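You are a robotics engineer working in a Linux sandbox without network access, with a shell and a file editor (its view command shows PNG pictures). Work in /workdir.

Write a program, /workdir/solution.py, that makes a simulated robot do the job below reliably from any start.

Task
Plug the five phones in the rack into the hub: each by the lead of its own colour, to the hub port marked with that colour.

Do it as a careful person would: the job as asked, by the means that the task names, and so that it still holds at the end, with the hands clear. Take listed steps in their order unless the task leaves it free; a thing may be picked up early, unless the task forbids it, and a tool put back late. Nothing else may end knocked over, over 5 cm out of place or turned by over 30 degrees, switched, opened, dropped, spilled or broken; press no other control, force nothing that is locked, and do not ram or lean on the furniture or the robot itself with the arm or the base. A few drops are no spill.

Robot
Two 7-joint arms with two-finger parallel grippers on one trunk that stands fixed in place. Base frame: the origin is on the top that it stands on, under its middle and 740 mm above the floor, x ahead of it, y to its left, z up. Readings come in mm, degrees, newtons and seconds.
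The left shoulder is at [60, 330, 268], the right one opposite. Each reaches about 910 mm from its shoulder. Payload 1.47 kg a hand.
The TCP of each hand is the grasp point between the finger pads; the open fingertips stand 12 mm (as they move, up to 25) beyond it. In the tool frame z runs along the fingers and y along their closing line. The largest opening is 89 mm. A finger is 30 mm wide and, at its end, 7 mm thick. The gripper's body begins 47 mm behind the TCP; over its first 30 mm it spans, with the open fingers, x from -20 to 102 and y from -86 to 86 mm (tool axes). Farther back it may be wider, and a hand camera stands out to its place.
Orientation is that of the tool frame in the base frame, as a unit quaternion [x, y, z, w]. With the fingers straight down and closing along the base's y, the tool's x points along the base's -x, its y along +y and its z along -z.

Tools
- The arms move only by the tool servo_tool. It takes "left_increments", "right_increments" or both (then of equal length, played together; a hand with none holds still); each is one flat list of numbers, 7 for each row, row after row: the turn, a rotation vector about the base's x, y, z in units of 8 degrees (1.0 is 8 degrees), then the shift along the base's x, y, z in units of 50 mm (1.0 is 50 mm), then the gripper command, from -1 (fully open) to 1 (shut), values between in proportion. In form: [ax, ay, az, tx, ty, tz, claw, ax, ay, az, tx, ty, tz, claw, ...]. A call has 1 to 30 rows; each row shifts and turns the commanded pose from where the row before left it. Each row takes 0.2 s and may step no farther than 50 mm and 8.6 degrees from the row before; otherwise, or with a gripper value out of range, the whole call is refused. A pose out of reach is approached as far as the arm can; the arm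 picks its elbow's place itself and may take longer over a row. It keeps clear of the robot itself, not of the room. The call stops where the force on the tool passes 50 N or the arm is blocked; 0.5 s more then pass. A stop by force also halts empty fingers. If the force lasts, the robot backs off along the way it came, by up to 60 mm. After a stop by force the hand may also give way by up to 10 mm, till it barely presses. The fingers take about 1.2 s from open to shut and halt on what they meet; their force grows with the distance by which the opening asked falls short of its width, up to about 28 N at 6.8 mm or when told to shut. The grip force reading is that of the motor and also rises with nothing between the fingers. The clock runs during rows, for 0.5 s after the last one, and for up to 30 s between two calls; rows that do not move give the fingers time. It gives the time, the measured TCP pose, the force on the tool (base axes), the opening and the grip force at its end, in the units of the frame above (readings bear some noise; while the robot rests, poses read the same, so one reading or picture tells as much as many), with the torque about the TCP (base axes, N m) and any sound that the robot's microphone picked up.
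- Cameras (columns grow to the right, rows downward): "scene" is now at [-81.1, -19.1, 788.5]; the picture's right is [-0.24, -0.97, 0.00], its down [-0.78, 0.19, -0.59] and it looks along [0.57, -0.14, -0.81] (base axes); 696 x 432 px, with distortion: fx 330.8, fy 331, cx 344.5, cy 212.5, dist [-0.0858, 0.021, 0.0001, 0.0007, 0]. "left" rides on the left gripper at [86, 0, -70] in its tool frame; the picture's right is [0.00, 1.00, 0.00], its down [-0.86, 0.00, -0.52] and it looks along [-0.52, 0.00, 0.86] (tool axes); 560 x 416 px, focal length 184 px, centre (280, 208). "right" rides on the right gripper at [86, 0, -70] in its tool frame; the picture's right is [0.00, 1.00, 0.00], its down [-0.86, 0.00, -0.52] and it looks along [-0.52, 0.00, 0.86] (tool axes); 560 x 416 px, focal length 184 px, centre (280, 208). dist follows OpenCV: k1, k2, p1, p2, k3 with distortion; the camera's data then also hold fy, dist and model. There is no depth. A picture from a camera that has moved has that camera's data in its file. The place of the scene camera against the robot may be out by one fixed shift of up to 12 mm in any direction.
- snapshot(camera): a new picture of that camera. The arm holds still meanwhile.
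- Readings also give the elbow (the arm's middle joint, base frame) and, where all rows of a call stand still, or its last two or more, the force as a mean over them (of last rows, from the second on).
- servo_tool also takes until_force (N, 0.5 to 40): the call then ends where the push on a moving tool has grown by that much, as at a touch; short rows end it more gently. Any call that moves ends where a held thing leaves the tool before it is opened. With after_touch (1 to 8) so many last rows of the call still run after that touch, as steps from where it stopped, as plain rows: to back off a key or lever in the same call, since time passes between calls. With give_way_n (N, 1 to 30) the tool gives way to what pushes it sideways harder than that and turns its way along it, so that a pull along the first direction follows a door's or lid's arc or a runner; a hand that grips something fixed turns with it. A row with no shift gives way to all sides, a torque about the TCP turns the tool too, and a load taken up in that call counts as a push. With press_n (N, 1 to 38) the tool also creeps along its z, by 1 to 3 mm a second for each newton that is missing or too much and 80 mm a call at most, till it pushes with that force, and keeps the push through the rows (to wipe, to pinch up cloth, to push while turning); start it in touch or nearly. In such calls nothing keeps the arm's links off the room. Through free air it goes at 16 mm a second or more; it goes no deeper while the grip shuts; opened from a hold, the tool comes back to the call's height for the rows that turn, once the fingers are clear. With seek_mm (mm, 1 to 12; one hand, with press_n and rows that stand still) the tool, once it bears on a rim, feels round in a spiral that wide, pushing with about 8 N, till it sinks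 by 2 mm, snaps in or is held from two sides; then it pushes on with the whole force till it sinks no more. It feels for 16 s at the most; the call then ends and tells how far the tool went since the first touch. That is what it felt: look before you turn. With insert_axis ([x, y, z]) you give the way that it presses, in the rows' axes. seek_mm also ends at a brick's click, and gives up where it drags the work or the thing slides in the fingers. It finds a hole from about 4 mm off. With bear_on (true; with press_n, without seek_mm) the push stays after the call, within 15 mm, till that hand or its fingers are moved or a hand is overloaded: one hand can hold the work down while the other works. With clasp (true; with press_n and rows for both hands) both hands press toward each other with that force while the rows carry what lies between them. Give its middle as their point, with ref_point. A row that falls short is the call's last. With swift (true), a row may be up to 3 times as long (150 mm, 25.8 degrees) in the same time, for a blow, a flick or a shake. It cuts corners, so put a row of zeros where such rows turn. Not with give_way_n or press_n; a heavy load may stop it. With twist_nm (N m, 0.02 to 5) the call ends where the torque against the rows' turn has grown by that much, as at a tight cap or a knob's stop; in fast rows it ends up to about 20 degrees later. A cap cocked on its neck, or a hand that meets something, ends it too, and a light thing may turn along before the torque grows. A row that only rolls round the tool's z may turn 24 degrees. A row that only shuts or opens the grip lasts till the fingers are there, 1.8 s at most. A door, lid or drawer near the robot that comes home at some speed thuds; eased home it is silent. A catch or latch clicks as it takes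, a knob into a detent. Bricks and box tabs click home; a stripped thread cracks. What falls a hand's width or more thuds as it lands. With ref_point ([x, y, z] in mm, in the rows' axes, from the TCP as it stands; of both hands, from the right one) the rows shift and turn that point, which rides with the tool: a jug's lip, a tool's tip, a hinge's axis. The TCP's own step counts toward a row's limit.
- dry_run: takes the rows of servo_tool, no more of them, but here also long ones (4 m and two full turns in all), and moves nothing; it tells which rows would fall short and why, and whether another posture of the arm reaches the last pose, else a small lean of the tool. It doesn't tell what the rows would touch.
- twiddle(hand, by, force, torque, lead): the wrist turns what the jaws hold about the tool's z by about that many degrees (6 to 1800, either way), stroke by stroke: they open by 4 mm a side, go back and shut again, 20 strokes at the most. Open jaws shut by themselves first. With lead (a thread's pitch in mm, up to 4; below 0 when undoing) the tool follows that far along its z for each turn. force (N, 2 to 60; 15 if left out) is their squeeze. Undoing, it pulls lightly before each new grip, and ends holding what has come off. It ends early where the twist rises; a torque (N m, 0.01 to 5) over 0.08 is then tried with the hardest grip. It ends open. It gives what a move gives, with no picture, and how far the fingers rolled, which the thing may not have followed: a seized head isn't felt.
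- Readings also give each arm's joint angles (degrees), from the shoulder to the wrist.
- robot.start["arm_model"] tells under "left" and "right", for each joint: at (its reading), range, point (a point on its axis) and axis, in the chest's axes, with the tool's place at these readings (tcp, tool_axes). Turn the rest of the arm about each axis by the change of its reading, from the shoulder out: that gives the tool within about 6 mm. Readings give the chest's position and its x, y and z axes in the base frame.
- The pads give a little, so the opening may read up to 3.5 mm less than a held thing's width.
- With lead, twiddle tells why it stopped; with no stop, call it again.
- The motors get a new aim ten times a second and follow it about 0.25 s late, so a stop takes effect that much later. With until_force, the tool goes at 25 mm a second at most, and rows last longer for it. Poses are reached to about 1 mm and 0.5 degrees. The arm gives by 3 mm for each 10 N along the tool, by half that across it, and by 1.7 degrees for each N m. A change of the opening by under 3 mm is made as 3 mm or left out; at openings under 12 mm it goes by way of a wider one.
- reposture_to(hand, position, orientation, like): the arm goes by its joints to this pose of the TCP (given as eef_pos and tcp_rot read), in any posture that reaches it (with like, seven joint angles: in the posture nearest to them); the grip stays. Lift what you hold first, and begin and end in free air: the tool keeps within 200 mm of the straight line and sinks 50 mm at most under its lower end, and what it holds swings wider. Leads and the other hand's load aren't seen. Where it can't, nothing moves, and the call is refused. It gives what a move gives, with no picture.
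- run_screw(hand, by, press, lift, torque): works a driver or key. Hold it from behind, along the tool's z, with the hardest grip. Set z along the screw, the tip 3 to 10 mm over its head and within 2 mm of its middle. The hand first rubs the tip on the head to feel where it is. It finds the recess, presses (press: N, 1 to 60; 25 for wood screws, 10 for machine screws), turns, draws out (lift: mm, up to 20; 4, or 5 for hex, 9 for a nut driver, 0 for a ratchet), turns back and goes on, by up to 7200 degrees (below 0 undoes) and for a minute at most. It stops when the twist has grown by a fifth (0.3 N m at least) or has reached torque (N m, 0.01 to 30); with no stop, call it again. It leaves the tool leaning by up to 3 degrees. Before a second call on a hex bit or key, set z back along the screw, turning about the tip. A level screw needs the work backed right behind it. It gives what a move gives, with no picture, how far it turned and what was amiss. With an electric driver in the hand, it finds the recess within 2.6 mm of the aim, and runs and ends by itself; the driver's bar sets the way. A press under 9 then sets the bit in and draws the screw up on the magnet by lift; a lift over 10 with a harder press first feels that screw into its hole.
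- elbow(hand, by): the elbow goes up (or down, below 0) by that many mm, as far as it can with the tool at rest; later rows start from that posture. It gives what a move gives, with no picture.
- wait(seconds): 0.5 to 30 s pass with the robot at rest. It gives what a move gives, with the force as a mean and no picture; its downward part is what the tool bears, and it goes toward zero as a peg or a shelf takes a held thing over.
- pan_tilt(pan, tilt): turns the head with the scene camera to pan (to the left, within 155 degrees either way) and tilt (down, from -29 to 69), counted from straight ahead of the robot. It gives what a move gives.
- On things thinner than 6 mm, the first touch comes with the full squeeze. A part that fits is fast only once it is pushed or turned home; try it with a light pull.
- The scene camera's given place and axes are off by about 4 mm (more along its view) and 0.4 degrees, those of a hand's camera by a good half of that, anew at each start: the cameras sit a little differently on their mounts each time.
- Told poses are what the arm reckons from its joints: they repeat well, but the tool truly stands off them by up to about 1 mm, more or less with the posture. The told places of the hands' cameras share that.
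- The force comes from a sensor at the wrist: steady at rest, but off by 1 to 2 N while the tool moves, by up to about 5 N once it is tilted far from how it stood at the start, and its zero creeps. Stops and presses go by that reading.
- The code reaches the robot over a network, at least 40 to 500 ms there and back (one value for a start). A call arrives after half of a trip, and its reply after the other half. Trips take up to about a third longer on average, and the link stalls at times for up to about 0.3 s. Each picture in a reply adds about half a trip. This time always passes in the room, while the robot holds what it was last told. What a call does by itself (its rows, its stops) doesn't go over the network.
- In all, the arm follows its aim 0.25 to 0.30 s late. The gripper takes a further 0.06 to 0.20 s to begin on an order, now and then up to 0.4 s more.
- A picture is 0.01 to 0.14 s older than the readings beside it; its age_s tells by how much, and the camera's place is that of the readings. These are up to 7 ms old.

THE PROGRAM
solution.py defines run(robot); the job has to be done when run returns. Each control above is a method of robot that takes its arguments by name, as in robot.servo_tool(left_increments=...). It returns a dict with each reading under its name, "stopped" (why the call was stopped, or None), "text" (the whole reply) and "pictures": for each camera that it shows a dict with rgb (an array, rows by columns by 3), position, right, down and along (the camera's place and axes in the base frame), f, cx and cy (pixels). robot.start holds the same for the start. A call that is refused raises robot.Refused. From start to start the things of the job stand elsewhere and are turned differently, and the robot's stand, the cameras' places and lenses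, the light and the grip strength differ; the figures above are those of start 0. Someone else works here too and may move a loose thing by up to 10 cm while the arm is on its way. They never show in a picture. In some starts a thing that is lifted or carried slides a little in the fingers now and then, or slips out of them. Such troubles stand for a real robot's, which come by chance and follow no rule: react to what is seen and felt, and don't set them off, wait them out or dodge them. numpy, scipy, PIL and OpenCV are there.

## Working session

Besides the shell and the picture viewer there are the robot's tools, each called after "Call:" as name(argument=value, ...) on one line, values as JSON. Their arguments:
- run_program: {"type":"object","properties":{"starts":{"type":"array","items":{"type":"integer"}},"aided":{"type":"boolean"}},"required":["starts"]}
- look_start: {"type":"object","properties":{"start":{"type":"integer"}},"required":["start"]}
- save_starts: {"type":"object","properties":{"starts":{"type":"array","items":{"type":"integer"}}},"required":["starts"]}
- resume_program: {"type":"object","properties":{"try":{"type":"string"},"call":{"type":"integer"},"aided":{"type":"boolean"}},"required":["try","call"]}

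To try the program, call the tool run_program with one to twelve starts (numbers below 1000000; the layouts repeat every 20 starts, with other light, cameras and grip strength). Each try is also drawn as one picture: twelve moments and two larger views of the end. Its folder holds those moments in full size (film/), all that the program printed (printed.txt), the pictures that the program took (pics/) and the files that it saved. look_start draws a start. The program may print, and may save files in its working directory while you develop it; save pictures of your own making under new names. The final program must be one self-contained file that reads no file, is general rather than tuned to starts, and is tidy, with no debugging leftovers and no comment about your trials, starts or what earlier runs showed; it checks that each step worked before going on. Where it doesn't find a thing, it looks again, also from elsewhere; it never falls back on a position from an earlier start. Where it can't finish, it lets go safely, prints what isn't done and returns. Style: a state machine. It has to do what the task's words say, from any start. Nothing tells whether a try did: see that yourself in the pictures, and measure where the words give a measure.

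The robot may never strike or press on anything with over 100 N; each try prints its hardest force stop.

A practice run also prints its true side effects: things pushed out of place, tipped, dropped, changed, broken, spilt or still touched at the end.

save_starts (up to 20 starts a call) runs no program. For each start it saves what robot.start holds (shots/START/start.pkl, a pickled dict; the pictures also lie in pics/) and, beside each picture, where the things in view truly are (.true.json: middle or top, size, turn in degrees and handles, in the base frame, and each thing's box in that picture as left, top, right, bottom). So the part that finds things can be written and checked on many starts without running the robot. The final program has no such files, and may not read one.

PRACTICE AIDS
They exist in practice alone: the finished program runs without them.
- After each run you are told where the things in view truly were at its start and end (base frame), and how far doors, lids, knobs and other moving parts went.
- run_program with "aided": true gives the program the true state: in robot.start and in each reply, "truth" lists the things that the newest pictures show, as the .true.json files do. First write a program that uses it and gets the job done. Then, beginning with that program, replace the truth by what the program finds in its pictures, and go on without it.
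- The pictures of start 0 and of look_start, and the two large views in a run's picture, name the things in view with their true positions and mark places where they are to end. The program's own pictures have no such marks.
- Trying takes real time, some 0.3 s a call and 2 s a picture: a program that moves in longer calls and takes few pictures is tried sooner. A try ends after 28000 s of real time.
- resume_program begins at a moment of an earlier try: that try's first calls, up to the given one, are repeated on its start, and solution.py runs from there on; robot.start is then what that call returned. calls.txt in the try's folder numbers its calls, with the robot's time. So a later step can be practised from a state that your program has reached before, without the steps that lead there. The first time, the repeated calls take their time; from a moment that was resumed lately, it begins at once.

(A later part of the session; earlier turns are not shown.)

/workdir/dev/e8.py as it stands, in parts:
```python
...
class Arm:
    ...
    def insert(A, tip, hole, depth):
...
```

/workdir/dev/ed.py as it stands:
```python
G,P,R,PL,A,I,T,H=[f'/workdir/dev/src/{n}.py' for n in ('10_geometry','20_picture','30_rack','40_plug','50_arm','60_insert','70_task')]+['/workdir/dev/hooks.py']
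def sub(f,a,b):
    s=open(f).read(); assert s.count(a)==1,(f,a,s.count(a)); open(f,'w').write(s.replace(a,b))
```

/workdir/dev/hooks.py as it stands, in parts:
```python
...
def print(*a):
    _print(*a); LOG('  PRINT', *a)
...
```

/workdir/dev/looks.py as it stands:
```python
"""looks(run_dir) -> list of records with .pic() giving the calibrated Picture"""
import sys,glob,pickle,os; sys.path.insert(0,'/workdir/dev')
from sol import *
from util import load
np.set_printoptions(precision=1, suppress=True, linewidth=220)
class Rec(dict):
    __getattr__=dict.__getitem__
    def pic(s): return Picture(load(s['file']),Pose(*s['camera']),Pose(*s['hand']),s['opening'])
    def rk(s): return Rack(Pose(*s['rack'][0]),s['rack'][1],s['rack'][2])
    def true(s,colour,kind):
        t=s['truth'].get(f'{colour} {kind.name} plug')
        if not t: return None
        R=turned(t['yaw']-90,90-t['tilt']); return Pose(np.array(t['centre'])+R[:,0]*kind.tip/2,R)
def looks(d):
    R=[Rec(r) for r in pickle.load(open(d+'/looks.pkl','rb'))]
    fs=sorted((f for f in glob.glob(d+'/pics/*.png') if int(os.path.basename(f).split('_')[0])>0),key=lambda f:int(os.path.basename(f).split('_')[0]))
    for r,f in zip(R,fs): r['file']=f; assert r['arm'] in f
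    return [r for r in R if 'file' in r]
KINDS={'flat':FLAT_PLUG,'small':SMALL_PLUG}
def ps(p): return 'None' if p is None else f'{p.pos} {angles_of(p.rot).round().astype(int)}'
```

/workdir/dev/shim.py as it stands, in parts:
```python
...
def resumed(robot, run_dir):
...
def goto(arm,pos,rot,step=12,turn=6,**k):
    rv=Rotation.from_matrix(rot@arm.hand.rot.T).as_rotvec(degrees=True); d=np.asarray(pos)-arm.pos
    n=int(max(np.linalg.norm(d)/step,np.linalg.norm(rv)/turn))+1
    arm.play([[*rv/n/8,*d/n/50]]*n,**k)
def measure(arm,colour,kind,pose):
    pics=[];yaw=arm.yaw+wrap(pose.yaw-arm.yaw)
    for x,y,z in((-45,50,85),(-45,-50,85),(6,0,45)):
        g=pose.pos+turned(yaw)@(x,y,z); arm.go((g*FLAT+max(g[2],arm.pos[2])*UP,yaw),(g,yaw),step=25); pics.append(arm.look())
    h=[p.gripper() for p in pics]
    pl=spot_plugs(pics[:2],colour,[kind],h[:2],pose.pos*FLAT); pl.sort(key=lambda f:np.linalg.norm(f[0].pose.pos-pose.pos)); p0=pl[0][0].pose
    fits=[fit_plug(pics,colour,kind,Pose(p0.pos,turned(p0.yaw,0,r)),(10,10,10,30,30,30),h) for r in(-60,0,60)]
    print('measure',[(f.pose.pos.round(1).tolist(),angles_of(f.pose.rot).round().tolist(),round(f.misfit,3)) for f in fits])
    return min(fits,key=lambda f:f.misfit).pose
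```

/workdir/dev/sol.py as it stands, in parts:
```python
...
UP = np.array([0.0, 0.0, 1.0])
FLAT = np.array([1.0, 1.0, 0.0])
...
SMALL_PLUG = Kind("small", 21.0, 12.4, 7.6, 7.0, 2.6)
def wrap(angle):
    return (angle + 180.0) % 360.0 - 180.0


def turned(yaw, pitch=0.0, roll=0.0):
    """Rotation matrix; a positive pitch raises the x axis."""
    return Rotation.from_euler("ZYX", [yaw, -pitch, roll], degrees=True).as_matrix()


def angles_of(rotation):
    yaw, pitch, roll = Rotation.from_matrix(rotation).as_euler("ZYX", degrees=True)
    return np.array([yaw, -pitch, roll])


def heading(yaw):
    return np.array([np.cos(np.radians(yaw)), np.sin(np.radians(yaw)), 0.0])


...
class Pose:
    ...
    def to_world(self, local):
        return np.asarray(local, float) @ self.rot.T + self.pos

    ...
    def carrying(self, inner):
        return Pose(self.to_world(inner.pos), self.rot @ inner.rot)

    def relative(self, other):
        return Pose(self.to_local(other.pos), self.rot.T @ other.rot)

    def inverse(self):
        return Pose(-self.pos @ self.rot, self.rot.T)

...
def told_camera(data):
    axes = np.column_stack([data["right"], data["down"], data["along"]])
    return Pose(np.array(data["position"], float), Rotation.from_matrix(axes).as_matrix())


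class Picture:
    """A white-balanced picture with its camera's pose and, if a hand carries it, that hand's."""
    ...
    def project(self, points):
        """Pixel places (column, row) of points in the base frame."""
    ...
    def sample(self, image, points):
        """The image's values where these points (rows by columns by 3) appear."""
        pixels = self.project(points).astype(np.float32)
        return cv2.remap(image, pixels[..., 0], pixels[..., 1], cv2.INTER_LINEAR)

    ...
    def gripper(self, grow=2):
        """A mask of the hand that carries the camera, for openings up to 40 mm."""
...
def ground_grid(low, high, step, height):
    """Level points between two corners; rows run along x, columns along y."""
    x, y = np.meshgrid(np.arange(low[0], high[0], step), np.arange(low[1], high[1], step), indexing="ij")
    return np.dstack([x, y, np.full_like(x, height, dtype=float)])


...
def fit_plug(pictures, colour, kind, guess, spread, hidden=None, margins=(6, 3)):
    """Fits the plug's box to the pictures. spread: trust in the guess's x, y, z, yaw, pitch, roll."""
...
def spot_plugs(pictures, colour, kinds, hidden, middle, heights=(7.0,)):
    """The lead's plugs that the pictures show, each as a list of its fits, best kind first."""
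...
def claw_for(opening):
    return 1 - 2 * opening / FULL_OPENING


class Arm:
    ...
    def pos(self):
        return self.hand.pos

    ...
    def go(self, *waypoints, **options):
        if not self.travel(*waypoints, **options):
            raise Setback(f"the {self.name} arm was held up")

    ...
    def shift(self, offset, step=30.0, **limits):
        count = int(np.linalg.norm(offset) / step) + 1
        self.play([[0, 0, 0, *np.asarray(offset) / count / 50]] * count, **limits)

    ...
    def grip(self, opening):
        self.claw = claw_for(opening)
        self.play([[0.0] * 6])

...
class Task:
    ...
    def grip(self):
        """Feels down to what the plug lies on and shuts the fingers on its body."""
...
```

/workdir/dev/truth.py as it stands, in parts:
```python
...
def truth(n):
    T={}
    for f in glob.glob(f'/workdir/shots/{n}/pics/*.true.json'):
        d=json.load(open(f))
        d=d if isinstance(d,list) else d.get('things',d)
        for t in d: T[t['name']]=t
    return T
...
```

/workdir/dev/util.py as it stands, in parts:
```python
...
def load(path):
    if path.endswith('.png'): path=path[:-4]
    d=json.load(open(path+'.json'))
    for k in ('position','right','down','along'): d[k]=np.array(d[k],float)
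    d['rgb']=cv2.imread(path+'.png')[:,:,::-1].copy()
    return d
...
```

Call:
resume_program(try="014_start1", call=159, aided=true)

```text
start 1: the program ran to its end; ended at 319 s after 33 calls; force stops 0; side effects: fr lead blue c is still touched; picture: runs/015_start1/film.png
truly, at the start (base frame, mm): green lead middle [473.0, -380.0, 7.0]; green flat plug middle [329.0, -384.0, 9.0], turned 92.0 degrees; green small plug middle [614.0, -376.0, 9.0], turned -88.0 degrees; red lead middle [460.0, -342.0, 7.0]; red flat plug middle [603.0, -338.0, 9.0], turned -88.0 degrees; red small plug middle [319.0, -346.0, 9.0], turned 92.0 degrees; purple lead middle [470.0, -304.0, 7.0]; purple flat plug middle [326.0, -308.0, 9.0], turned 92.0 degrees; purple small plug middle [611.0, -300.0, 9.0], turned -88.0 degrees; blue lead middle [456.0, -266.0, 7.0]; blue flat plug middle [599.0, -262.0, 9.0], turned -88.0 degrees; blue small plug middle [314.0, -270.0, 9.0], turned 92.0 degrees; yellow lead middle [465.0, -228.0, 7.0]; yellow flat plug middle [321.0, -232.0, 9.0], turned 92.0 degrees; yellow small plug middle [606.0, -224.0, 9.0], turned -88.0 degrees; cased phone middle [371.0, -58.0, 49.0], turned 80.0 degrees
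truly, at the end (base frame, mm): green lead middle [473.0, -380.0, 7.0]; green flat plug middle [329.0, -384.0, 9.0], turned 92.0 degrees; green small plug middle [614.0, -376.0, 9.0], turned -88.0 degrees; red lead middle [460.0, -342.0, 7.0]; red flat plug middle [603.0, -338.0, 9.0], turned -88.0 degrees; red small plug middle [319.0, -346.0, 9.0], turned 92.0 degrees; purple lead middle [470.0, -302.0, 7.0]; purple flat plug middle [326.0, -308.0, 9.0], turned 92.0 degrees; purple small plug middle [612.0, -299.0, 9.0], turned -93.0 degrees; blue lead middle [516.0, 153.0, 36.0]; blue flat plug middle [405.0, 114.0, 88.0], turned 79.0 degrees; blue small plug middle [601.0, 253.0, 6.0], turned -122.0 degrees; yellow lead middle [465.0, -228.0, 7.0]; yellow flat plug middle [321.0, -232.0, 9.0], turned 92.0 degrees; yellow small plug middle [606.0, -224.0, 9.0], turned -88.0 degrees; cased phone middle [434.0, 288.0, 49.0], turned 80.0 degrees
[597.  248.4  25.1] -116.49934988917411 7.6
rolled [573.7 238.2 129.9] [-116.39550552   -0.23439409  -46.88943483] None
measure [([599.9, 253.7, 8.2], [-109.0, -8.0, -51.0], 0.144), ([600.0, 253.8, 7.9], [-109.0, -8.0, -50.0], 0.143), ([600.0, 253.9, 5.1], [-108.0, 1.0, 71.0], 0.159)]
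opening 7.6
rolled [573.6 241.2 134.6] [-1.09074735e+02  1.37527201e-02  7.95292872e+01] stopped in row 15 (left hand): the arm was blocked (forearm on something outside); the commanded pose is now the measured one
measure [([599.9, 250.5, 5.4], [-111.0, -1.0, -87.0], 0.088), ([601.1, 250.7, 6.6], [-114.0, -10.0, 43.0], 0.162), ([600.1, 249.4, 10.0], [-112.0, -10.0, 67.0], 0.156)]
opening 7.6
```

```bash
cd /workdir && ls runs/015_start1/pics/*.png; python - <<'E'
import cv2,glob,numpy as np
fs=sorted(f for f in glob.glob('/workdir/runs/015_start1/pics/*left.png'))[-6:]
o=[]
for f in fs:
    im=cv2.imread(f); b=im.astype(int); m=((b[...,0]-b[...,2])>60).astype(np.float32)
    m[:, :150]=0; m[:,410:]=0; m[:130]=0; m[300:]=0
    s=cv2.GaussianBlur(m,(0,0),4); y,x=np.unravel_index(s.argmax(),s.shape)
    c=cv2.resize(im[y-50:y+40,x-45:x+45],None,fx=4.5,fy=4.5,interpolation=cv2.INTER_CUBIC); o.append(c)
cv2.imwrite('/tmp/m.png',np.vstack([np.hstack(o[:3]),np.hstack(o[3:])]))
E
```

```text
runs/015_start1/pics/196_scene.png
runs/015_start1/pics/202_left.png
runs/015_start1/pics/204_left.png
runs/015_start1/pics/206_left.png
runs/015_start1/pics/213_scene.png
runs/015_start1/pics/219_left.png
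runs/015_start1/pics/221_left.png
runs/015_start1/pics/223_left.png
```

View /tmp/m.png

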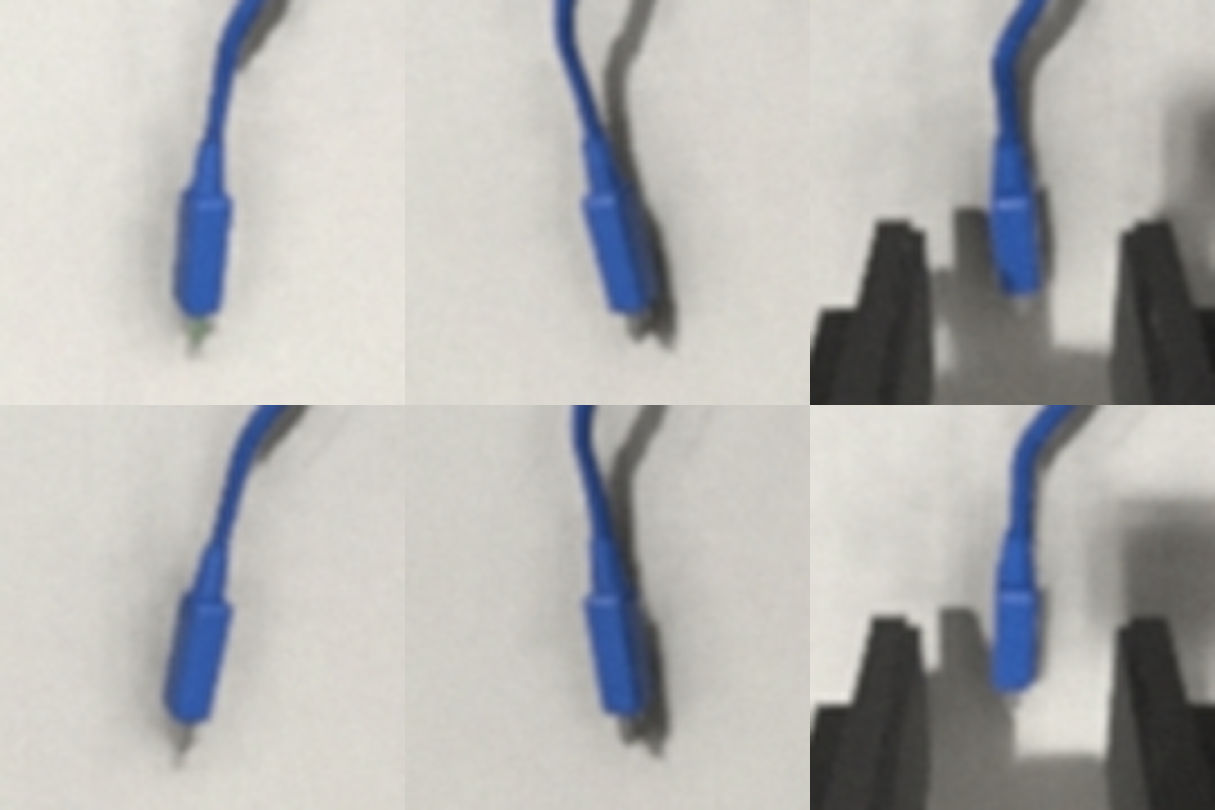

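```bash
cd /workdir && cat > dev/e9.py <<'E'
def run(robot):
    t=resumed(robot,'014_start1'); arm=t.left; arm.claw=1.0
    p0=arm.pos.copy(); yaw=arm.yaw
    def regrip():
        nonlocal p0,yaw
        pose=measure(arm,'blue',SMALL_PLUG,Pose(p0*FLAT+7*UP-8*heading(yaw),turned(yaw)))
        yaw=arm.yaw+wrap(pose.yaw-arm.yaw); p0=(pose.pos+8.5*heading(yaw))*FLAT+25.5*UP
        arm.go((p0+20*UP,yaw),(p0,yaw),step=10); arm.grip(0); print('opening',arm.opening); return arm.opening>11
    for sign in (-1,1):
        tip=p0*FLAT+14*UP; R=turned(yaw,0,sign*38)
        goto(arm,p0+15*UP,turned(yaw)); goto(arm,tip+25*R[:,2],R); print('tilt',angles_of(arm.hand.rot),arm.stopped)
        arm.grip(28); arm.shift(30*UP); goto(arm,arm.pos,turned(yaw))
        if regrip(): return
    for sign in (-1,1):
        side=sign*heading(yaw+90)
        arm.grip(28); arm.shift(8*UP); arm.shift(32*side,step=6); arm.shift(30*UP); p0=p0+15*side
        if regrip(): return
E
cat dev/sol.py dev/shim.py dev/e9.py > solution.py
```

```text
(no output)
```

Call:
resume_program(try="014_start1", call=159)

```text
start 1: the program ran to its end; ended at 337 s after 51 calls; force stops 0; side effects: fr lead blue c is still touched; picture: runs/016_start1/film.png
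truly, at the start (base frame, mm): green lead middle [473.0, -380.0, 7.0]; green flat plug middle [329.0, -384.0, 9.0], turned 92.0 degrees; green small plug middle [614.0, -376.0, 9.0], turned -88.0 degrees; red lead middle [460.0, -342.0, 7.0]; red flat plug middle [603.0, -338.0, 9.0], turned -88.0 degrees; red small plug middle [319.0, -346.0, 9.0], turned 92.0 degrees; purple lead middle [470.0, -304.0, 7.0]; purple flat plug middle [326.0, -308.0, 9.0], turned 92.0 degrees; purple small plug middle [611.0, -300.0, 9.0], turned -88.0 degrees; blue lead middle [456.0, -266.0, 7.0]; blue flat plug middle [599.0, -262.0, 9.0], turned -88.0 degrees; blue small plug middle [314.0, -270.0, 9.0], turned 92.0 degrees; yellow lead middle [465.0, -228.0, 7.0]; yellow flat plug middle [321.0, -232.0, 9.0], turned 92.0 degrees; yellow small plug middle [606.0, -224.0, 9.0], turned -88.0 degrees; cased phone middle [371.0, -58.0, 49.0], turned 80.0 degrees
truly, at the end (base frame, mm): green lead middle [473.0, -380.0, 7.0]; green flat plug middle [329.0, -384.0, 9.0], turned 92.0 degrees; green small plug middle [614.0, -376.0, 9.0], turned -88.0 degrees; red lead middle [460.0, -342.0, 7.0]; red flat plug middle [603.0, -338.0, 9.0], turned -88.0 degrees; red small plug middle [319.0, -346.0, 9.0], turned 92.0 degrees; purple lead middle [470.0, -302.0, 7.0]; purple flat plug middle [326.0, -308.0, 9.0], turned 92.0 degrees; purple small plug middle [612.0, -299.0, 9.0], turned -93.0 degrees; blue lead middle [523.0, 143.0, 37.0]; blue flat plug middle [405.0, 114.0, 88.0], turned 81.0 degrees; blue small plug middle [621.0, 231.0, 7.0], turned -32.0 degrees; yellow lead middle [465.0, -228.0, 7.0]; yellow flat plug middle [321.0, -232.0, 9.0], turned 92.0 degrees; yellow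 small plug middle [606.0, -224.0, 9.0], turned -88.0 degrees; cased phone middle [434.0, 288.0, 49.0], turned 80.0 degrees
tilt [-1.16742834e+02 -6.21291398e-02 -3.79383519e+01] None
measure [([598.7, 244.6, 9.4], [-102.0, -12.0, -64.0], 0.139), ([598.3, 245.7, 5.6], [-101.0, -10.0, -38.0], 0.148), ([598.4, 245.6, 4.3], [-101.0, -5.0, 73.0], 0.186)]
opening 7.6
tilt [-1.02346210e+02 -3.65385232e-02  3.79224154e+01] None
measure [([607.8, 234.3, 8.2], [-106.0, -11.0, -60.0], 0.132), ([607.6, 235.2, 4.8], [-106.0, -4.0, -42.0], 0.14), ([607.5, 235.1, 3.2], [-102.0, 1.0, 71.0], 0.203)]
opening 7.6
measure [([602.0, 236.1, 6.3], [-105.0, 1.0, -77.0], 0.079), ([600.7, 237.0, 5.7], [-101.0, -7.0, -38.0], 0.144), ([600.8, 237.0, 4.2], [-97.0, -1.0, 72.0], 0.21)]
opening 7.6
measure [([618.4, 227.5, 6.7], [-117.0, 1.0, -48.0], 0.122), ([618.8, 228.3, 4.4], [-117.0, 2.0, -5.0], 0.16), ([619.1, 227.5, 5.8], [-118.0, -5.0, 27.0], 0.15)]
opening 14.4
```

```bash
cd /workdir && cat > dev/t24.py <<'E'
from looks import *
import sys
ims=[]
for a in sys.argv[2:]:
    d,c,k=a.split(':')
    L=looks('runs/'+d)
    for r in [r for r in L if r.job==(c,k) and r.where[0]=='find'][:1]:
        p=r.pic(); rack=r.rk()
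        g=rack.pose.to_world(ground_grid((20,-340),(290,340),1.1,25))
        im=np.clip(p.sample(p.rgb,g),0,255).astype(np.uint8)[::-1,::-1,::-1].copy(); cv2.putText(im,a,(3,14),0,0.5,(0,0,255),1); ims.append(im)
while len(ims)%2: ims.append(ims[0]*0)
cv2.imwrite(sys.argv[1],np.vstack([np.hstack(ims[i:i+2]) for i in range(0,len(ims),2)]))
E
python dev/t24.py /tmp/m.png 014_start1:blue:small 014_start9:blue:small 014_start8:blue:small 014_start8:purple:small 014_start8:green:small 014_start8:yellow:small 014_start8:red:small 014_start4:green:small; grep -h -B1 "GRIP .* small" runs/014_start*/log.txt | grep "plug small" | sed 's/.*plug small \[[^]]*\] \(\[[^]]*\]\).*/\1/' | tr '\n' ' '
```

```text
[-104    1    1] [-95   8  -1] [106   8  -3] [124   1   5] [114   7  -1] [-100   -4   69] [-117  -14   67] [-112  -14   66] [-108   -2   -1] [-100    9    0] [98  6  9] [119   9   3] [117   2   1] [102   8  -2] [-95   0  -3] [-93   8   0] [111   7   4] [122   1   2] [112   8  -1] [-104    1   -2] [-99   8  -3] [111  10   5] [132   2   4] [106   7   5] [-105    1   -2] [-101    8   -1] [116  10   1] [118   1   6] [102   7   2] [-117    2   -2] [-107    8   -3] [99  8 -1] [115  -1   0] [90  8 -3] [-91   0  -1] [-65   4   1] [104   8  10] [132  13   3] [111   4  11] [103   3  16] [-108    1    0] [-104    6   -6] [102   8   3] [125   1   4] [100   8   3] [-111    1   -4] [-104    8    1] [101   7   5] [127   0  11] [94  7  5] [-113    0   -1] [-102    9    3] [105  10   4] [110   0   2] [96  8  3] [-117    2    0] [-111    7   -1] 
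```

View /tmp/m.png

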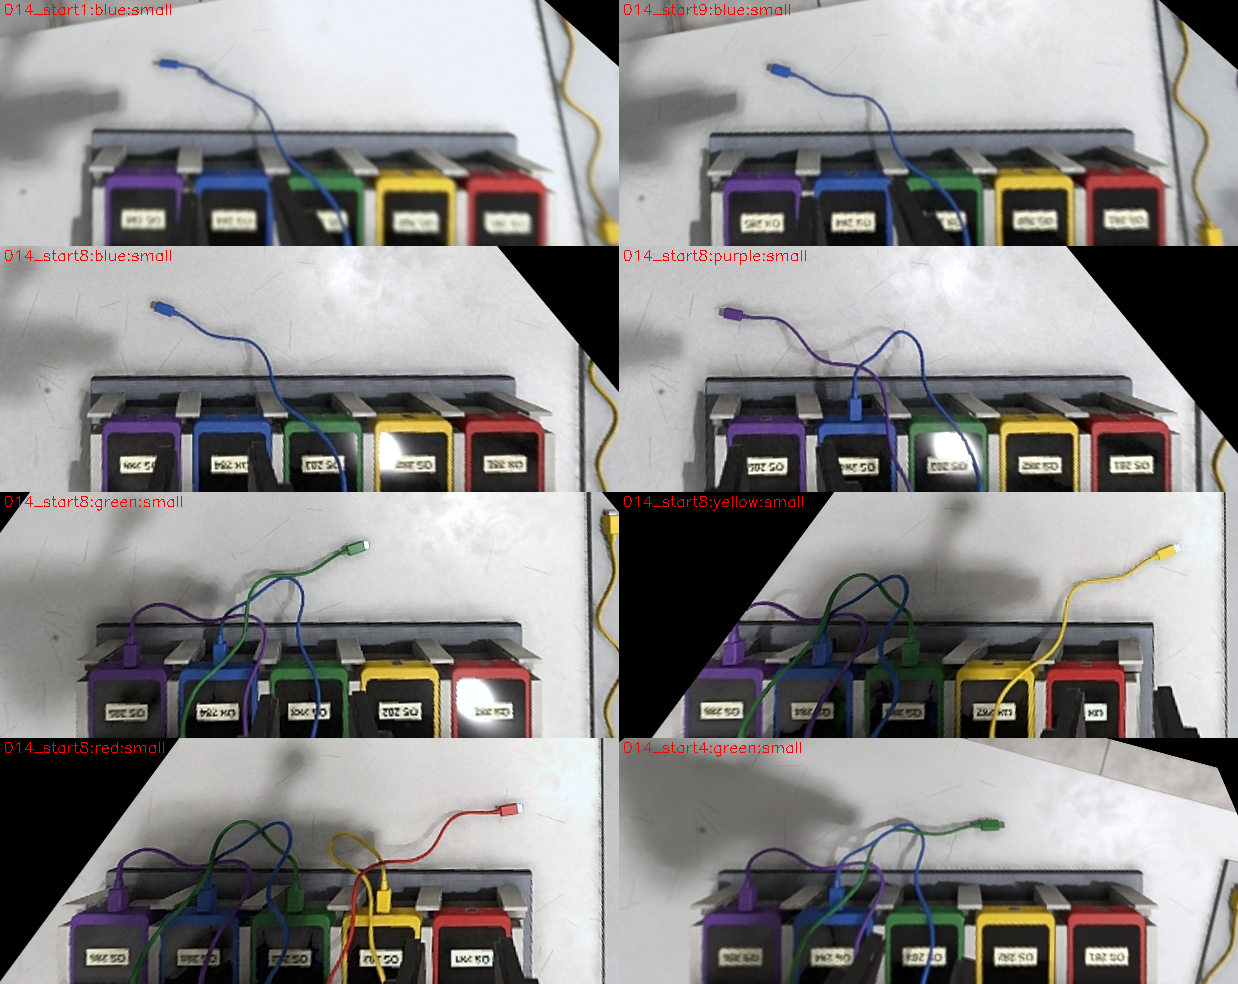

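```bash
cd /workdir && cat > dev/e9.py <<'E'
def run(robot):
    t=resumed(robot,'014_start1'); arm=t.left; arm.claw=1.0
    p0=arm.pos.copy(); yaw=arm.yaw
    def regrip():
        nonlocal p0,yaw
        pose=measure(arm,'blue',SMALL_PLUG,Pose(p0*FLAT+7*UP-8*heading(yaw),turned(yaw)))
        yaw=arm.yaw+wrap(pose.yaw-arm.yaw); p0=(pose.pos+8.5*heading(yaw))*FLAT+25.5*UP
        arm.go((p0+20*UP,yaw),(p0,yaw),step=10); arm.grip(0); print('opening',arm.opening); return abs(arm.opening-12.5)<.8
    for sign in (-1,1):
        side=sign*heading(yaw+90); c=p0-8.5*heading(yaw)
        arm.grip(28); arm.shift(25*UP); arm.grip(0)
        arm.go((c+25*UP-5*side,yaw+90),step=10); arm.shift(-20*UP,step=2.5,until_force=2); print('touch',arm.pos,arm.force,arm.stopped)
        for k in range(5):
            arm.shift(4*side,step=1,press_n=3); print(arm.pos,arm.force)
        arm.shift(25*UP); arm.claw=claw_for(28); p0=p0+10*side; arm.go((arm.pos+10*UP,yaw))
        if regrip(): return
E
cat dev/sol.py dev/shim.py dev/e9.py > solution.py
```

```text
(no output)
```

Call:
resume_program(try="014_start1", call=159)

```text
start 1: the program ran to its end; ended at 331 s after 41 calls; force stops 0; side effects: fr lead blue c is still touched; picture: runs/017_start1/film.png
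truly, at the start (base frame, mm): green lead middle [473.0, -380.0, 7.0]; green flat plug middle [329.0, -384.0, 9.0], turned 92.0 degrees; green small plug middle [614.0, -376.0, 9.0], turned -88.0 degrees; red lead middle [460.0, -342.0, 7.0]; red flat plug middle [603.0, -338.0, 9.0], turned -88.0 degrees; red small plug middle [319.0, -346.0, 9.0], turned 92.0 degrees; purple lead middle [470.0, -304.0, 7.0]; purple flat plug middle [326.0, -308.0, 9.0], turned 92.0 degrees; purple small plug middle [611.0, -300.0, 9.0], turned -88.0 degrees; blue lead middle [456.0, -266.0, 7.0]; blue flat plug middle [599.0, -262.0, 9.0], turned -88.0 degrees; blue small plug middle [314.0, -270.0, 9.0], turned 92.0 degrees; yellow lead middle [465.0, -228.0, 7.0]; yellow flat plug middle [321.0, -232.0, 9.0], turned 92.0 degrees; yellow small plug middle [606.0, -224.0, 9.0], turned -88.0 degrees; cased phone middle [371.0, -58.0, 49.0], turned 80.0 degrees
truly, at the end (base frame, mm): green lead middle [473.0, -380.0, 7.0]; green flat plug middle [329.0, -384.0, 9.0], turned 92.0 degrees; green small plug middle [614.0, -376.0, 9.0], turned -88.0 degrees; red lead middle [460.0, -342.0, 7.0]; red flat plug middle [603.0, -338.0, 9.0], turned -88.0 degrees; red small plug middle [319.0, -346.0, 9.0], turned 92.0 degrees; purple lead middle [470.0, -302.0, 7.0]; purple flat plug middle [326.0, -308.0, 9.0], turned 92.0 degrees; purple small plug middle [612.0, -299.0, 9.0], turned -93.0 degrees; blue lead middle [514.0, 160.0, 37.0]; blue flat plug middle [405.0, 114.0, 88.0], turned 81.0 degrees; blue small plug middle [598.0, 262.0, 6.0], turned -151.0 degrees; yellow lead middle [465.0, -228.0, 7.0]; yellow flat plug middle [321.0, -232.0, 9.0], turned 92.0 degrees; yellow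 small plug middle [606.0, -224.0, 9.0], turned -88.0 degrees; cased phone middle [434.0, 288.0, 49.0], turned 80.0 degrees
touch [605.8 254.2  36.5] [-0.5 -0.6  1.9] stopped in row 9 (left hand): the force on the tool changed by as much as was asked; the commanded pose now lies on the row's line, as far along as the tool got
[603.  255.5  36.6] [ 1.5 -1.3  3.6]
[598.9 257.   36.8] [ 1.2 -0.8  2.9]
[594.8 258.9  36.6] [ 1.4 -0.4  2.6]
[591.6 260.4  36.7] [ 1.8 -0.7  3. ]
[587.7 262.3  36.6] [ 1.4 -1.1  3.4]
measure [([585.1, 264.6, 5.5], [-104.0, 1.0, -91.0], 0.084), ([584.1, 265.5, 7.2], [-100.0, -9.0, -46.0], 0.147), ([585.8, 263.3, 10.6], [-108.0, -15.0, 67.0], 0.158)]
opening 7.6
touch [580.5 264.8  36.8] [-0.1 -0.6  1.1] stopped in row 8 (left hand): the force on the tool changed by as much as was asked; the commanded pose now lies on the row's line, as far along as the tool got
[583.7 264.6  36.8] [-2.  -0.2  3.7]
[588.1 262.8  36.7] [-2.   0.3  3.4]
[592.3 261.7  36.7] [-1.8  0.   3.2]
[596.2 261.   36.7] [-2.2  0.2  3.8]
[600.4 260.3  36.7] [-1.8 -0.1  3.1]
measure [([597.7, 258.9, 5.3], [-110.0, -0.0, -86.0], 0.09), ([596.3, 258.4, 9.7], [-107.0, -14.0, -62.0], 0.14), ([597.9, 257.8, 10.0], [-109.0, -9.0, 68.0], 0.159)]
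opening 7.6
```

```bash
cd /workdir && cat > dev/t25.py <<'E'
from looks import *
import sys
L=looks('runs/014_start1'); r=[r for r in L if r.arm=='left'][-1]; p=r.pic()
corr=told_camera(p.data).relative(p.camera); lens=p.hand.relative(p.camera)
sets=[[x.pic() for x in L if x.where[0]=='inspect' and lo<x.n<hi] for lo,hi in((119,126),(149,156),(169,176))]
for d in sys.argv[1:]:
    fs=sorted(f for f in glob.glob(f'runs/{d}/pics/*left.png') if int(os.path.basename(f).split('_')[0])>170); ps_=[]
    for f in fs:
        da=load(f); cam=told_camera(da).carrying(corr); ps_.append(Picture(da,cam,cam.carrying(lens.inverse()),28))
    sets+=[ps_[i:i+3] for i in range(0,len(ps_),3)]
for pics in sets:
    h=[p.gripper() for p in pics]; mid=pics[2].hand.pos*FLAT
    pl=spot_plugs(pics[:2],'blue',[SMALL_PLUG],h[:2],mid); pl.sort(key=lambda f:np.linalg.norm(f[0].pose.pos-mid)); p0=pl[0][0].pose
    fits=[fit_plug(pics,'blue',SMALL_PLUG,Pose(p0.pos*FLAT+6.5*UP,turned(p0.yaw,0,r)),(10,10,1,30,3,30),h) for r in(-90,-60,-30,0,30,60)]
    print(' | '.join(f'{f.pose.pos[2]:.1f} p{angles_of(f.pose.rot)[1]:.0f} r{angles_of(f.pose.rot)[2]:.0f} {f.misfit:.3f}' for f in fits))
E
python dev/t25.py 015_start1 016_start1 017_start1
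```

```text
5.6 p-1 r-81 0.090 | 9.0 p-10 r-59 0.132 | 9.0 p-10 r-59 0.132 | 9.2 p-9 r-59 0.132 | 9.3 p-11 r68 0.173 | 9.5 p-9 r69 0.177
5.5 p0 r-85 0.087 | 8.8 p-8 r-57 0.144 | 7.7 p-7 r-51 0.148 | 7.3 p-7 r-49 0.148 | 8.0 p-8 r55 0.158 | 4.6 p-2 r70 0.164
5.3 p0 r-84 0.082 | 9.5 p-10 r-62 0.137 | 6.0 p-6 r-43 0.148 | 6.0 p-6 r-43 0.148 | 9.2 p-10 r65 0.148 | 4.1 p-4 r71 0.171
5.5 p2 r-92 0.089 | 7.4 p-6 r-48 0.143 | 7.2 p-6 r-48 0.142 | 7.2 p-6 r-47 0.142 | 6.9 p-4 r47 0.171 | 5.0 p1 r71 0.155
5.7 p1 r-87 0.080 | 5.7 p1 r-87 0.080 | 7.3 p-7 r-47 0.155 | 7.1 p-6 r45 0.157 | 7.1 p-6 r45 0.157 | 10.2 p-9 r64 0.154
5.8 p-1 r-86 0.080 | 9.5 p-9 r-64 0.141 | 5.9 p-6 r-39 0.145 | 5.9 p-6 r-39 0.145 | 9.7 p-11 r62 0.148 | 4.6 p-4 r73 0.187
6.2 p1 r-80 0.074 | 6.5 p-2 r-68 0.118 | 5.6 p-5 r-38 0.137 | 5.6 p-5 r-38 0.137 | 9.7 p-10 r63 0.153 | 4.5 p1 r71 0.200
6.3 p0 r-77 0.078 | 6.3 p0 r-77 0.078 | 5.7 p-5 r-37 0.144 | 5.7 p-5 r-37 0.143 | 9.5 p-11 r61 0.154 | 9.5 p-11 r61 0.154
5.3 p-1 r-80 0.235 | 5.9 p-2 r-49 0.122 | 6.0 p-1 r-49 0.122 | 5.2 p-4 r26 0.150 | 5.2 p-4 r26 0.150 | 5.3 p-5 r27 0.150
5.7 p0 r-91 0.080 | 7.1 p-8 r-46 0.148 | 7.1 p-8 r-45 0.148 | 7.7 p-7 r49 0.169 | 8.3 p-8 r52 0.168 | 5.7 p0 r89 0.078
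5.8 p1 r-86 0.081 | 5.8 p1 r-86 0.081 | 7.4 p-8 r-49 0.153 | 7.2 p-7 r-48 0.153 | 6.8 p-6 r42 0.158 | 10.2 p-9 r66 0.157
```

```bash
cd /workdir && python - <<'E'
import sys; sys.path.insert(0,'dev')
from ed import *
sub('/workdir/dev/shim.py',"Pose(p0.pos,turned(p0.yaw,0,r)),(10,10,10,30,30,30),h) for r in(-60,0,60)]","Pose(p0.pos*FLAT+6*UP,turned(p0.yaw,0,r)),(10,10,10,30,30,30),h) for r in(-90,0)]")
E
cat > dev/e9.py <<'E'
def run(robot):
    t=resumed(robot,'014_start1'); arm=t.left; arm.claw=1.0
    p0=arm.pos.copy(); yaw=arm.yaw
    def regrip():
        nonlocal p0,yaw
        pose=measure(arm,'blue',SMALL_PLUG,Pose(p0*FLAT+7*UP-8*heading(yaw),turned(yaw)))
        yaw=arm.yaw+wrap(pose.yaw-arm.yaw); p0=(pose.pos+8.5*heading(yaw))*FLAT+25.5*UP
        arm.go((p0+20*UP,yaw),(p0,yaw),step=10); arm.grip(0); print('opening',arm.opening); return abs(arm.opening-12.5)<.8
    for sign in (-1,1,1):
        side=sign*heading(yaw+90); c=p0+(2+12+15)*heading(yaw)
        arm.grip(28); arm.shift(25*UP); arm.grip(0)
        arm.go((c+25*UP-3*side,yaw),step=10); arm.shift(-26*UP,step=2.5,until_force=2.5); print('touch',arm.pos,arm.force,arm.stopped)
        for k in range(3):
            arm.shift(3*side,step=1,press_n=4); print(arm.pos,arm.force); robot.snapshot(camera='scene')
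        arm.shift(25*UP); arm.claw=claw_for(28); p0=p0+5*side; arm.go((arm.pos+10*UP,yaw))
        if regrip(): return
E
cat dev/sol.py dev/shim.py dev/e9.py > solution.py
```

```text
(no output)
```

Call:
resume_program(try="014_start1", call=159)

```text
start 1: the program ran to its end; ended at 345 s after 64 calls; force stops 0; side effects: fr lead blue c is still touched; picture: runs/018_start1/film.png
truly, at the start (base frame, mm): green lead middle [473.0, -380.0, 7.0]; green flat plug middle [329.0, -384.0, 9.0], turned 92.0 degrees; green small plug middle [614.0, -376.0, 9.0], turned -88.0 degrees; red lead middle [460.0, -342.0, 7.0]; red flat plug middle [603.0, -338.0, 9.0], turned -88.0 degrees; red small plug middle [319.0, -346.0, 9.0], turned 92.0 degrees; purple lead middle [470.0, -304.0, 7.0]; purple flat plug middle [326.0, -308.0, 9.0], turned 92.0 degrees; purple small plug middle [611.0, -300.0, 9.0], turned -88.0 degrees; blue lead middle [456.0, -266.0, 7.0]; blue flat plug middle [599.0, -262.0, 9.0], turned -88.0 degrees; blue small plug middle [314.0, -270.0, 9.0], turned 92.0 degrees; yellow lead middle [465.0, -228.0, 7.0]; yellow flat plug middle [321.0, -232.0, 9.0], turned 92.0 degrees; yellow small plug middle [606.0, -224.0, 9.0], turned -88.0 degrees; cased phone middle [371.0, -58.0, 49.0], turned 80.0 degrees
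truly, at the end (base frame, mm): green lead middle [473.0, -380.0, 7.0]; green flat plug middle [329.0, -384.0, 9.0], turned 92.0 degrees; green small plug middle [614.0, -376.0, 9.0], turned -88.0 degrees; red lead middle [460.0, -342.0, 7.0]; red flat plug middle [603.0, -338.0, 9.0], turned -88.0 degrees; red small plug middle [319.0, -346.0, 9.0], turned 92.0 degrees; purple lead middle [470.0, -302.0, 7.0]; purple flat plug middle [326.0, -308.0, 9.0], turned 92.0 degrees; purple small plug middle [612.0, -299.0, 9.0], turned -93.0 degrees; blue lead middle [517.0, 157.0, 38.0]; blue flat plug middle [405.0, 114.0, 88.0], turned 81.0 degrees; blue small plug middle [607.0, 255.0, 7.0], turned -153.0 degrees; yellow lead middle [465.0, -228.0, 7.0]; yellow flat plug middle [321.0, -232.0, 9.0], turned 92.0 degrees; yellow small plug middle [606.0, -224.0, 9.0], turned -88.0 degrees; cased phone middle [434.0, 288.0, 49.0], turned 80.0 degrees
touch [587.7 221.   27.9] [-0.6  0.   2.4] stopped in row 11 (left hand): the force on the tool changed by as much as was asked; the commanded pose now lies on the row's line, as far along as the tool got
[585.2 222.   27.6] [ 1.4 -1.3  3.7]
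[582.6 223.4  27.7] [ 1.6 -1.2  3.4]
[579.9 224.7  27.6] [ 1.4 -1.1  3.5]
measure [([592.3, 260.4, 6.1], [-108.0, 1.0, -90.0], 0.104), ([593.6, 260.6, 7.1], [-111.0, -10.0, 42.0], 0.173)]
opening 7.6
touch [577.9 225.9  27.9] [-0.5 -0.2  1.8] stopped in row 11 (left hand): the force on the tool changed by as much as was asked; the commanded pose now lies on the row's line, as far along as the tool got
[579.4 225.2  27.5] [-2.4  0.3  5.5]
[583.  223.9  27.7] [-1.6  0.1  3.7]
[585.2 223.5  27.4] [-1.7  0.3  4.2]
measure [([599.8, 257.0, 6.1], [-110.0, -0.0, -81.0], 0.084), ([598.6, 258.2, 6.1], [-106.0, -8.0, -41.0], 0.143)]
opening 7.6
touch [584.9 222.6  28.1] [-0.8 -0.3  1.9] stopped in row 11 (left hand): the force on the tool changed by as much as was asked; the commanded pose now lies on the row's line, as far along as the tool got
[587.  222.4  27.6] [-1.8  0.1  4.5]
[589.6 221.9  28. ] [-1.7  0.   3.5]
[592.  220.9  27.8] [-2.6  0.1  5.3]
measure [([604.8, 251.7, 5.9], [-112.0, 1.0, -80.0], 0.08), ([603.8, 253.1, 5.1], [-109.0, -7.0, -39.0], 0.138)]
opening 7.6
```

```bash
cd /workdir && python - <<'E'
import cv2,numpy as np
P='runs/014_start1/'
a=cv2.imread(P+'pics/063_right.png')[0:260,240:460]; a=cv2.resize(a,None,fx=2.4,fy=2.4,interpolation=cv2.INTER_CUBIC)
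b=cv2.imread(P+'pics/067_right.png'); b=cv2.resize(b,(840,624),interpolation=cv2.INTER_CUBIC)
c=cv2.resize(cv2.imread(P+'pics/079_right.png'),(684,508)); d=cv2.resize(cv2.imread(P+'pics/086_right.png'),(684,508))
cv2.imwrite('/tmp/m.png',np.vstack([np.hstack([a,b]),np.hstack([c,d])]))
E
python - <<'E'
import sys; sys.path.insert(0,'/workdir/dev')
from looks import *
for r in looks('/workdir/runs/014_start1'):
    if 30<r.n<120: print(r.n,[(n,t['centre'],t['yaw'],t['tilt']) for n,t in r.truth.items() if n.startswith('blue') and 'plug' in n])
E
```

```text
32 [('blue flat plug', [599.0, -262.0, 9.0], -88.0, 90), ('blue small plug', [314.0, -270.0, 9.0], 92.0, 90)]
34 [('blue flat plug', [599.0, -262.0, 9.0], -88.0, 90), ('blue small plug', [314.0, -270.0, 9.0], 92.0, 90)]
47 [('blue flat plug', [559.0, -288.0, 9.0], -103.0, 90), ('blue small plug', [282.0, -305.0, 9.0], 100.0, 74)]
49 [('blue flat plug', [559.0, -288.0, 9.0], -103.0, 90), ('blue small plug', [282.0, -305.0, 9.0], 100.0, 74)]
52 [('blue flat plug', [559.0, -288.0, 9.0], -103.0, 90), ('blue small plug', [282.0, -305.0, 9.0], 100.0, 74)]
54 [('blue flat plug', [559.0, -288.0, 9.0], -103.0, 90), ('blue small plug', [282.0, -305.0, 9.0], 100.0, 74)]
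56 [('blue flat plug', [559.0, -288.0, 9.0], -103.0, 90), ('blue small plug', [282.0, -305.0, 9.0], 100.0, 74)]
62 [('blue flat plug', [559.0, -288.0, 30.0], -103.0, 90), ('blue small plug', [282.0, -305.0, 9.0], 101.0, 74)]
67 [('blue flat plug', [437.0, 108.0, 141.0], 80.0, 91), ('blue small plug', [602.0, 240.0, 7.0], -103.0, 81)]
69 [('blue flat plug', [434.0, 109.0, 86.0], 80.0, 87), ('blue small plug', [607.0, 245.0, 6.0], -15.0, 90)]
113 [('blue flat plug', [405.0, 114.0, 88.0], 80.0, 89), ('blue small plug', [605.0, 242.0, 7.0], -16.0, 90)]
116 [('blue flat plug', [405.0, 114.0, 88.0], 80.0, 89), ('blue small plug', [605.0, 242.0, 7.0], -16.0, 90)]
118 [('blue flat plug', [405.0, 114.0, 88.0], 80.0, 89), ('blue small plug', [605.0, 242.0, 7.0], -16.0, 90)]
```

View /tmp/m.png

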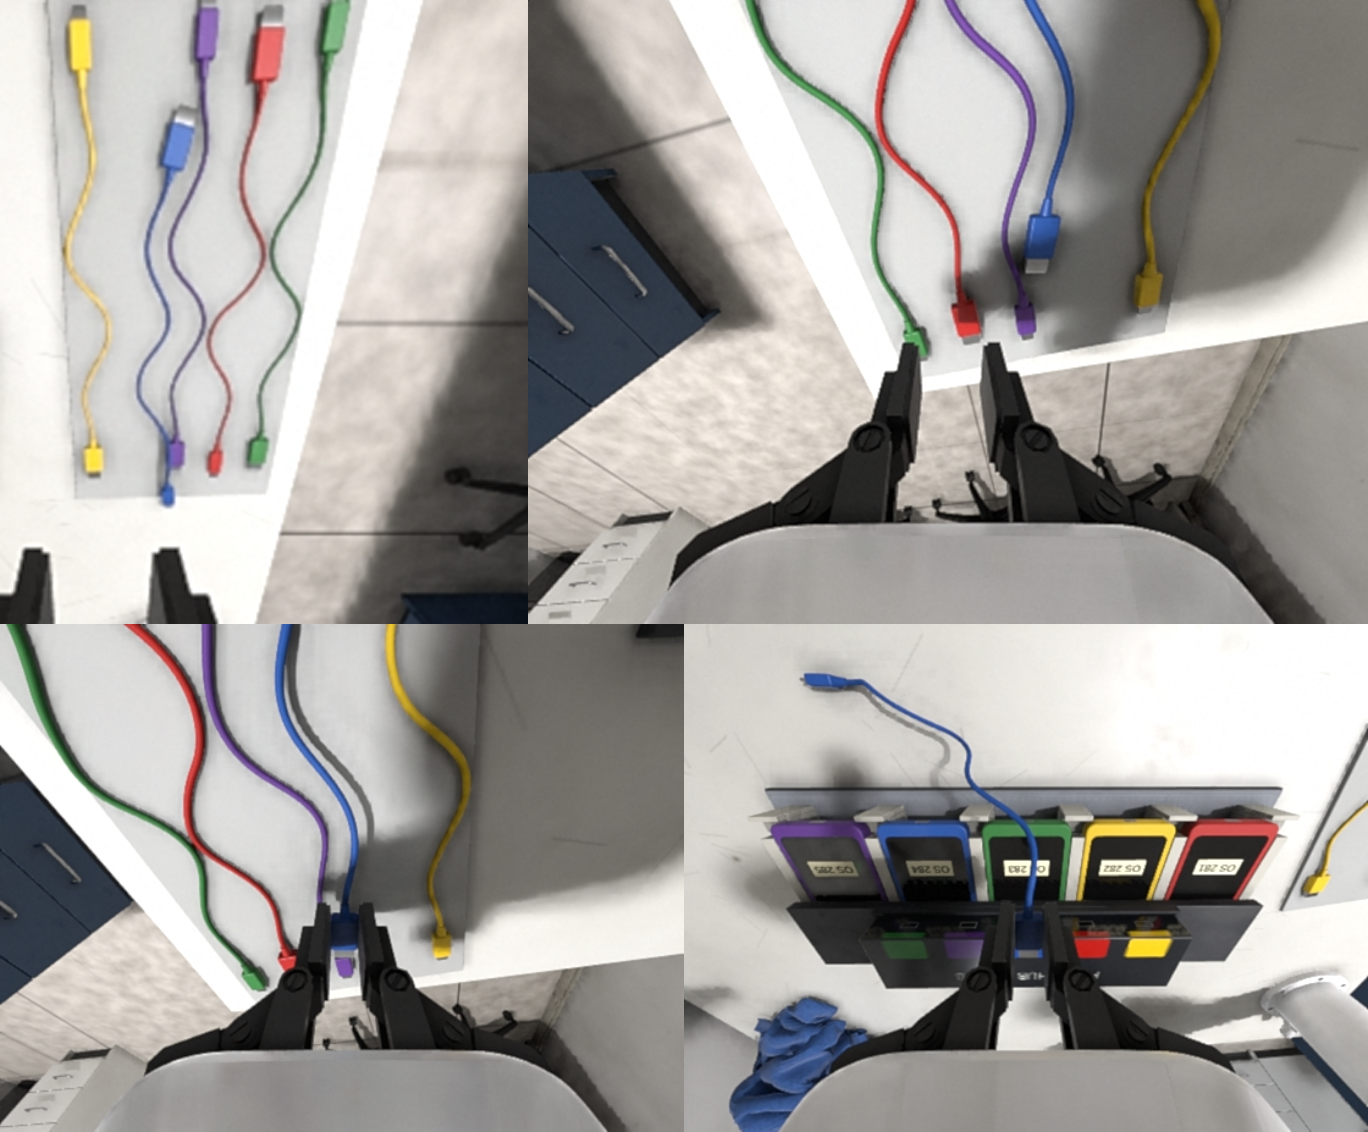

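```bash
cd /workdir && cat > dev/t26.py <<'E'
from looks import *
import sys
rows=[]
for d in sys.argv[2:]:
    L=looks('runs/'+d); row=[]; txt=''
    for c in ('green','blue','purple','yellow','red'):
        rs=[r for r in L if r.job==(c,'flat') and r.where[0]=='aim']
        t=rs and rs[0].true(c,SMALL_PLUG)
        if not t: row.append(np.zeros((150,250,3),np.uint8)); continue
        p=rs[0].pic(); x,y=p.project(t.pos+20*t.rot[:,0]).astype(int); im=cv2.copyMakeBorder(cv2.imread(rs[0].file),60,60,60,60,0)
        row.append(cv2.resize(im[y+30:y+90,x+10:x+110],None,fx=2.5,fy=2.5,interpolation=cv2.INTER_CUBIC))
        fs=[fit_plug([p],c,SMALL_PLUG,Pose(t.pos,turned(t.yaw,t.pitch,r)),(2,2,1,3,3,40)) for r in(-70,-30,0,30,70)]; f=min(fs,key=lambda f:f.misfit)
        txt+=f' {c[0]} z{t.pos[2]:.0f} p{t.pitch:.0f} r{angles_of(f.pose.rot)[2]:.0f}({f.misfit:.2f})'
    print(d,txt); rows.append(np.hstack(row))
cv2.imwrite(sys.argv[1],np.vstack(rows))
E
python dev/t26.py /tmp/m.png 014_start{1,9,2,0,8,11,13}
```

```text
014_start1  b z8 p9 r-21(0.30)
014_start9  g z9 p9 r29(0.08) b z8 p11 r-23(0.04) p z9 p10 r-28(0.04)
014_start2  g z9 p11 r24(0.06) b z8 p10 r-12(0.05) p z6 p6 r-11(0.05) y z7 p13 r1(0.06) r z8 p9 r23(0.05)
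014_start0  g z8 p10 r23(0.06) b z7 p8 r-22(0.05) p z9 p9 r-26(0.05) y z7 p13 r9(0.05) r z7 p12 r7(0.05)
014_start8  g z8 p11 r17(0.05) b z8 p10 r-14(0.04) p z7 p8 r-19(0.04) y z8 p12 r19(0.05) r z8 p11 r23(0.06)
014_start11  g z9 p9 r27(0.06) b z8 p11 r-24(0.06) p z8 p11 r-22(0.05) y z9 p13 r26(0.06) r z7 p11 r10(0.04)
014_start13  g z7 p11 r10(0.05) b z8 p10 r-17(0.05) p z7 p9 r-8(0.04) y z8 p11 r18(0.05) r z7 p10 r11(0.04)
```

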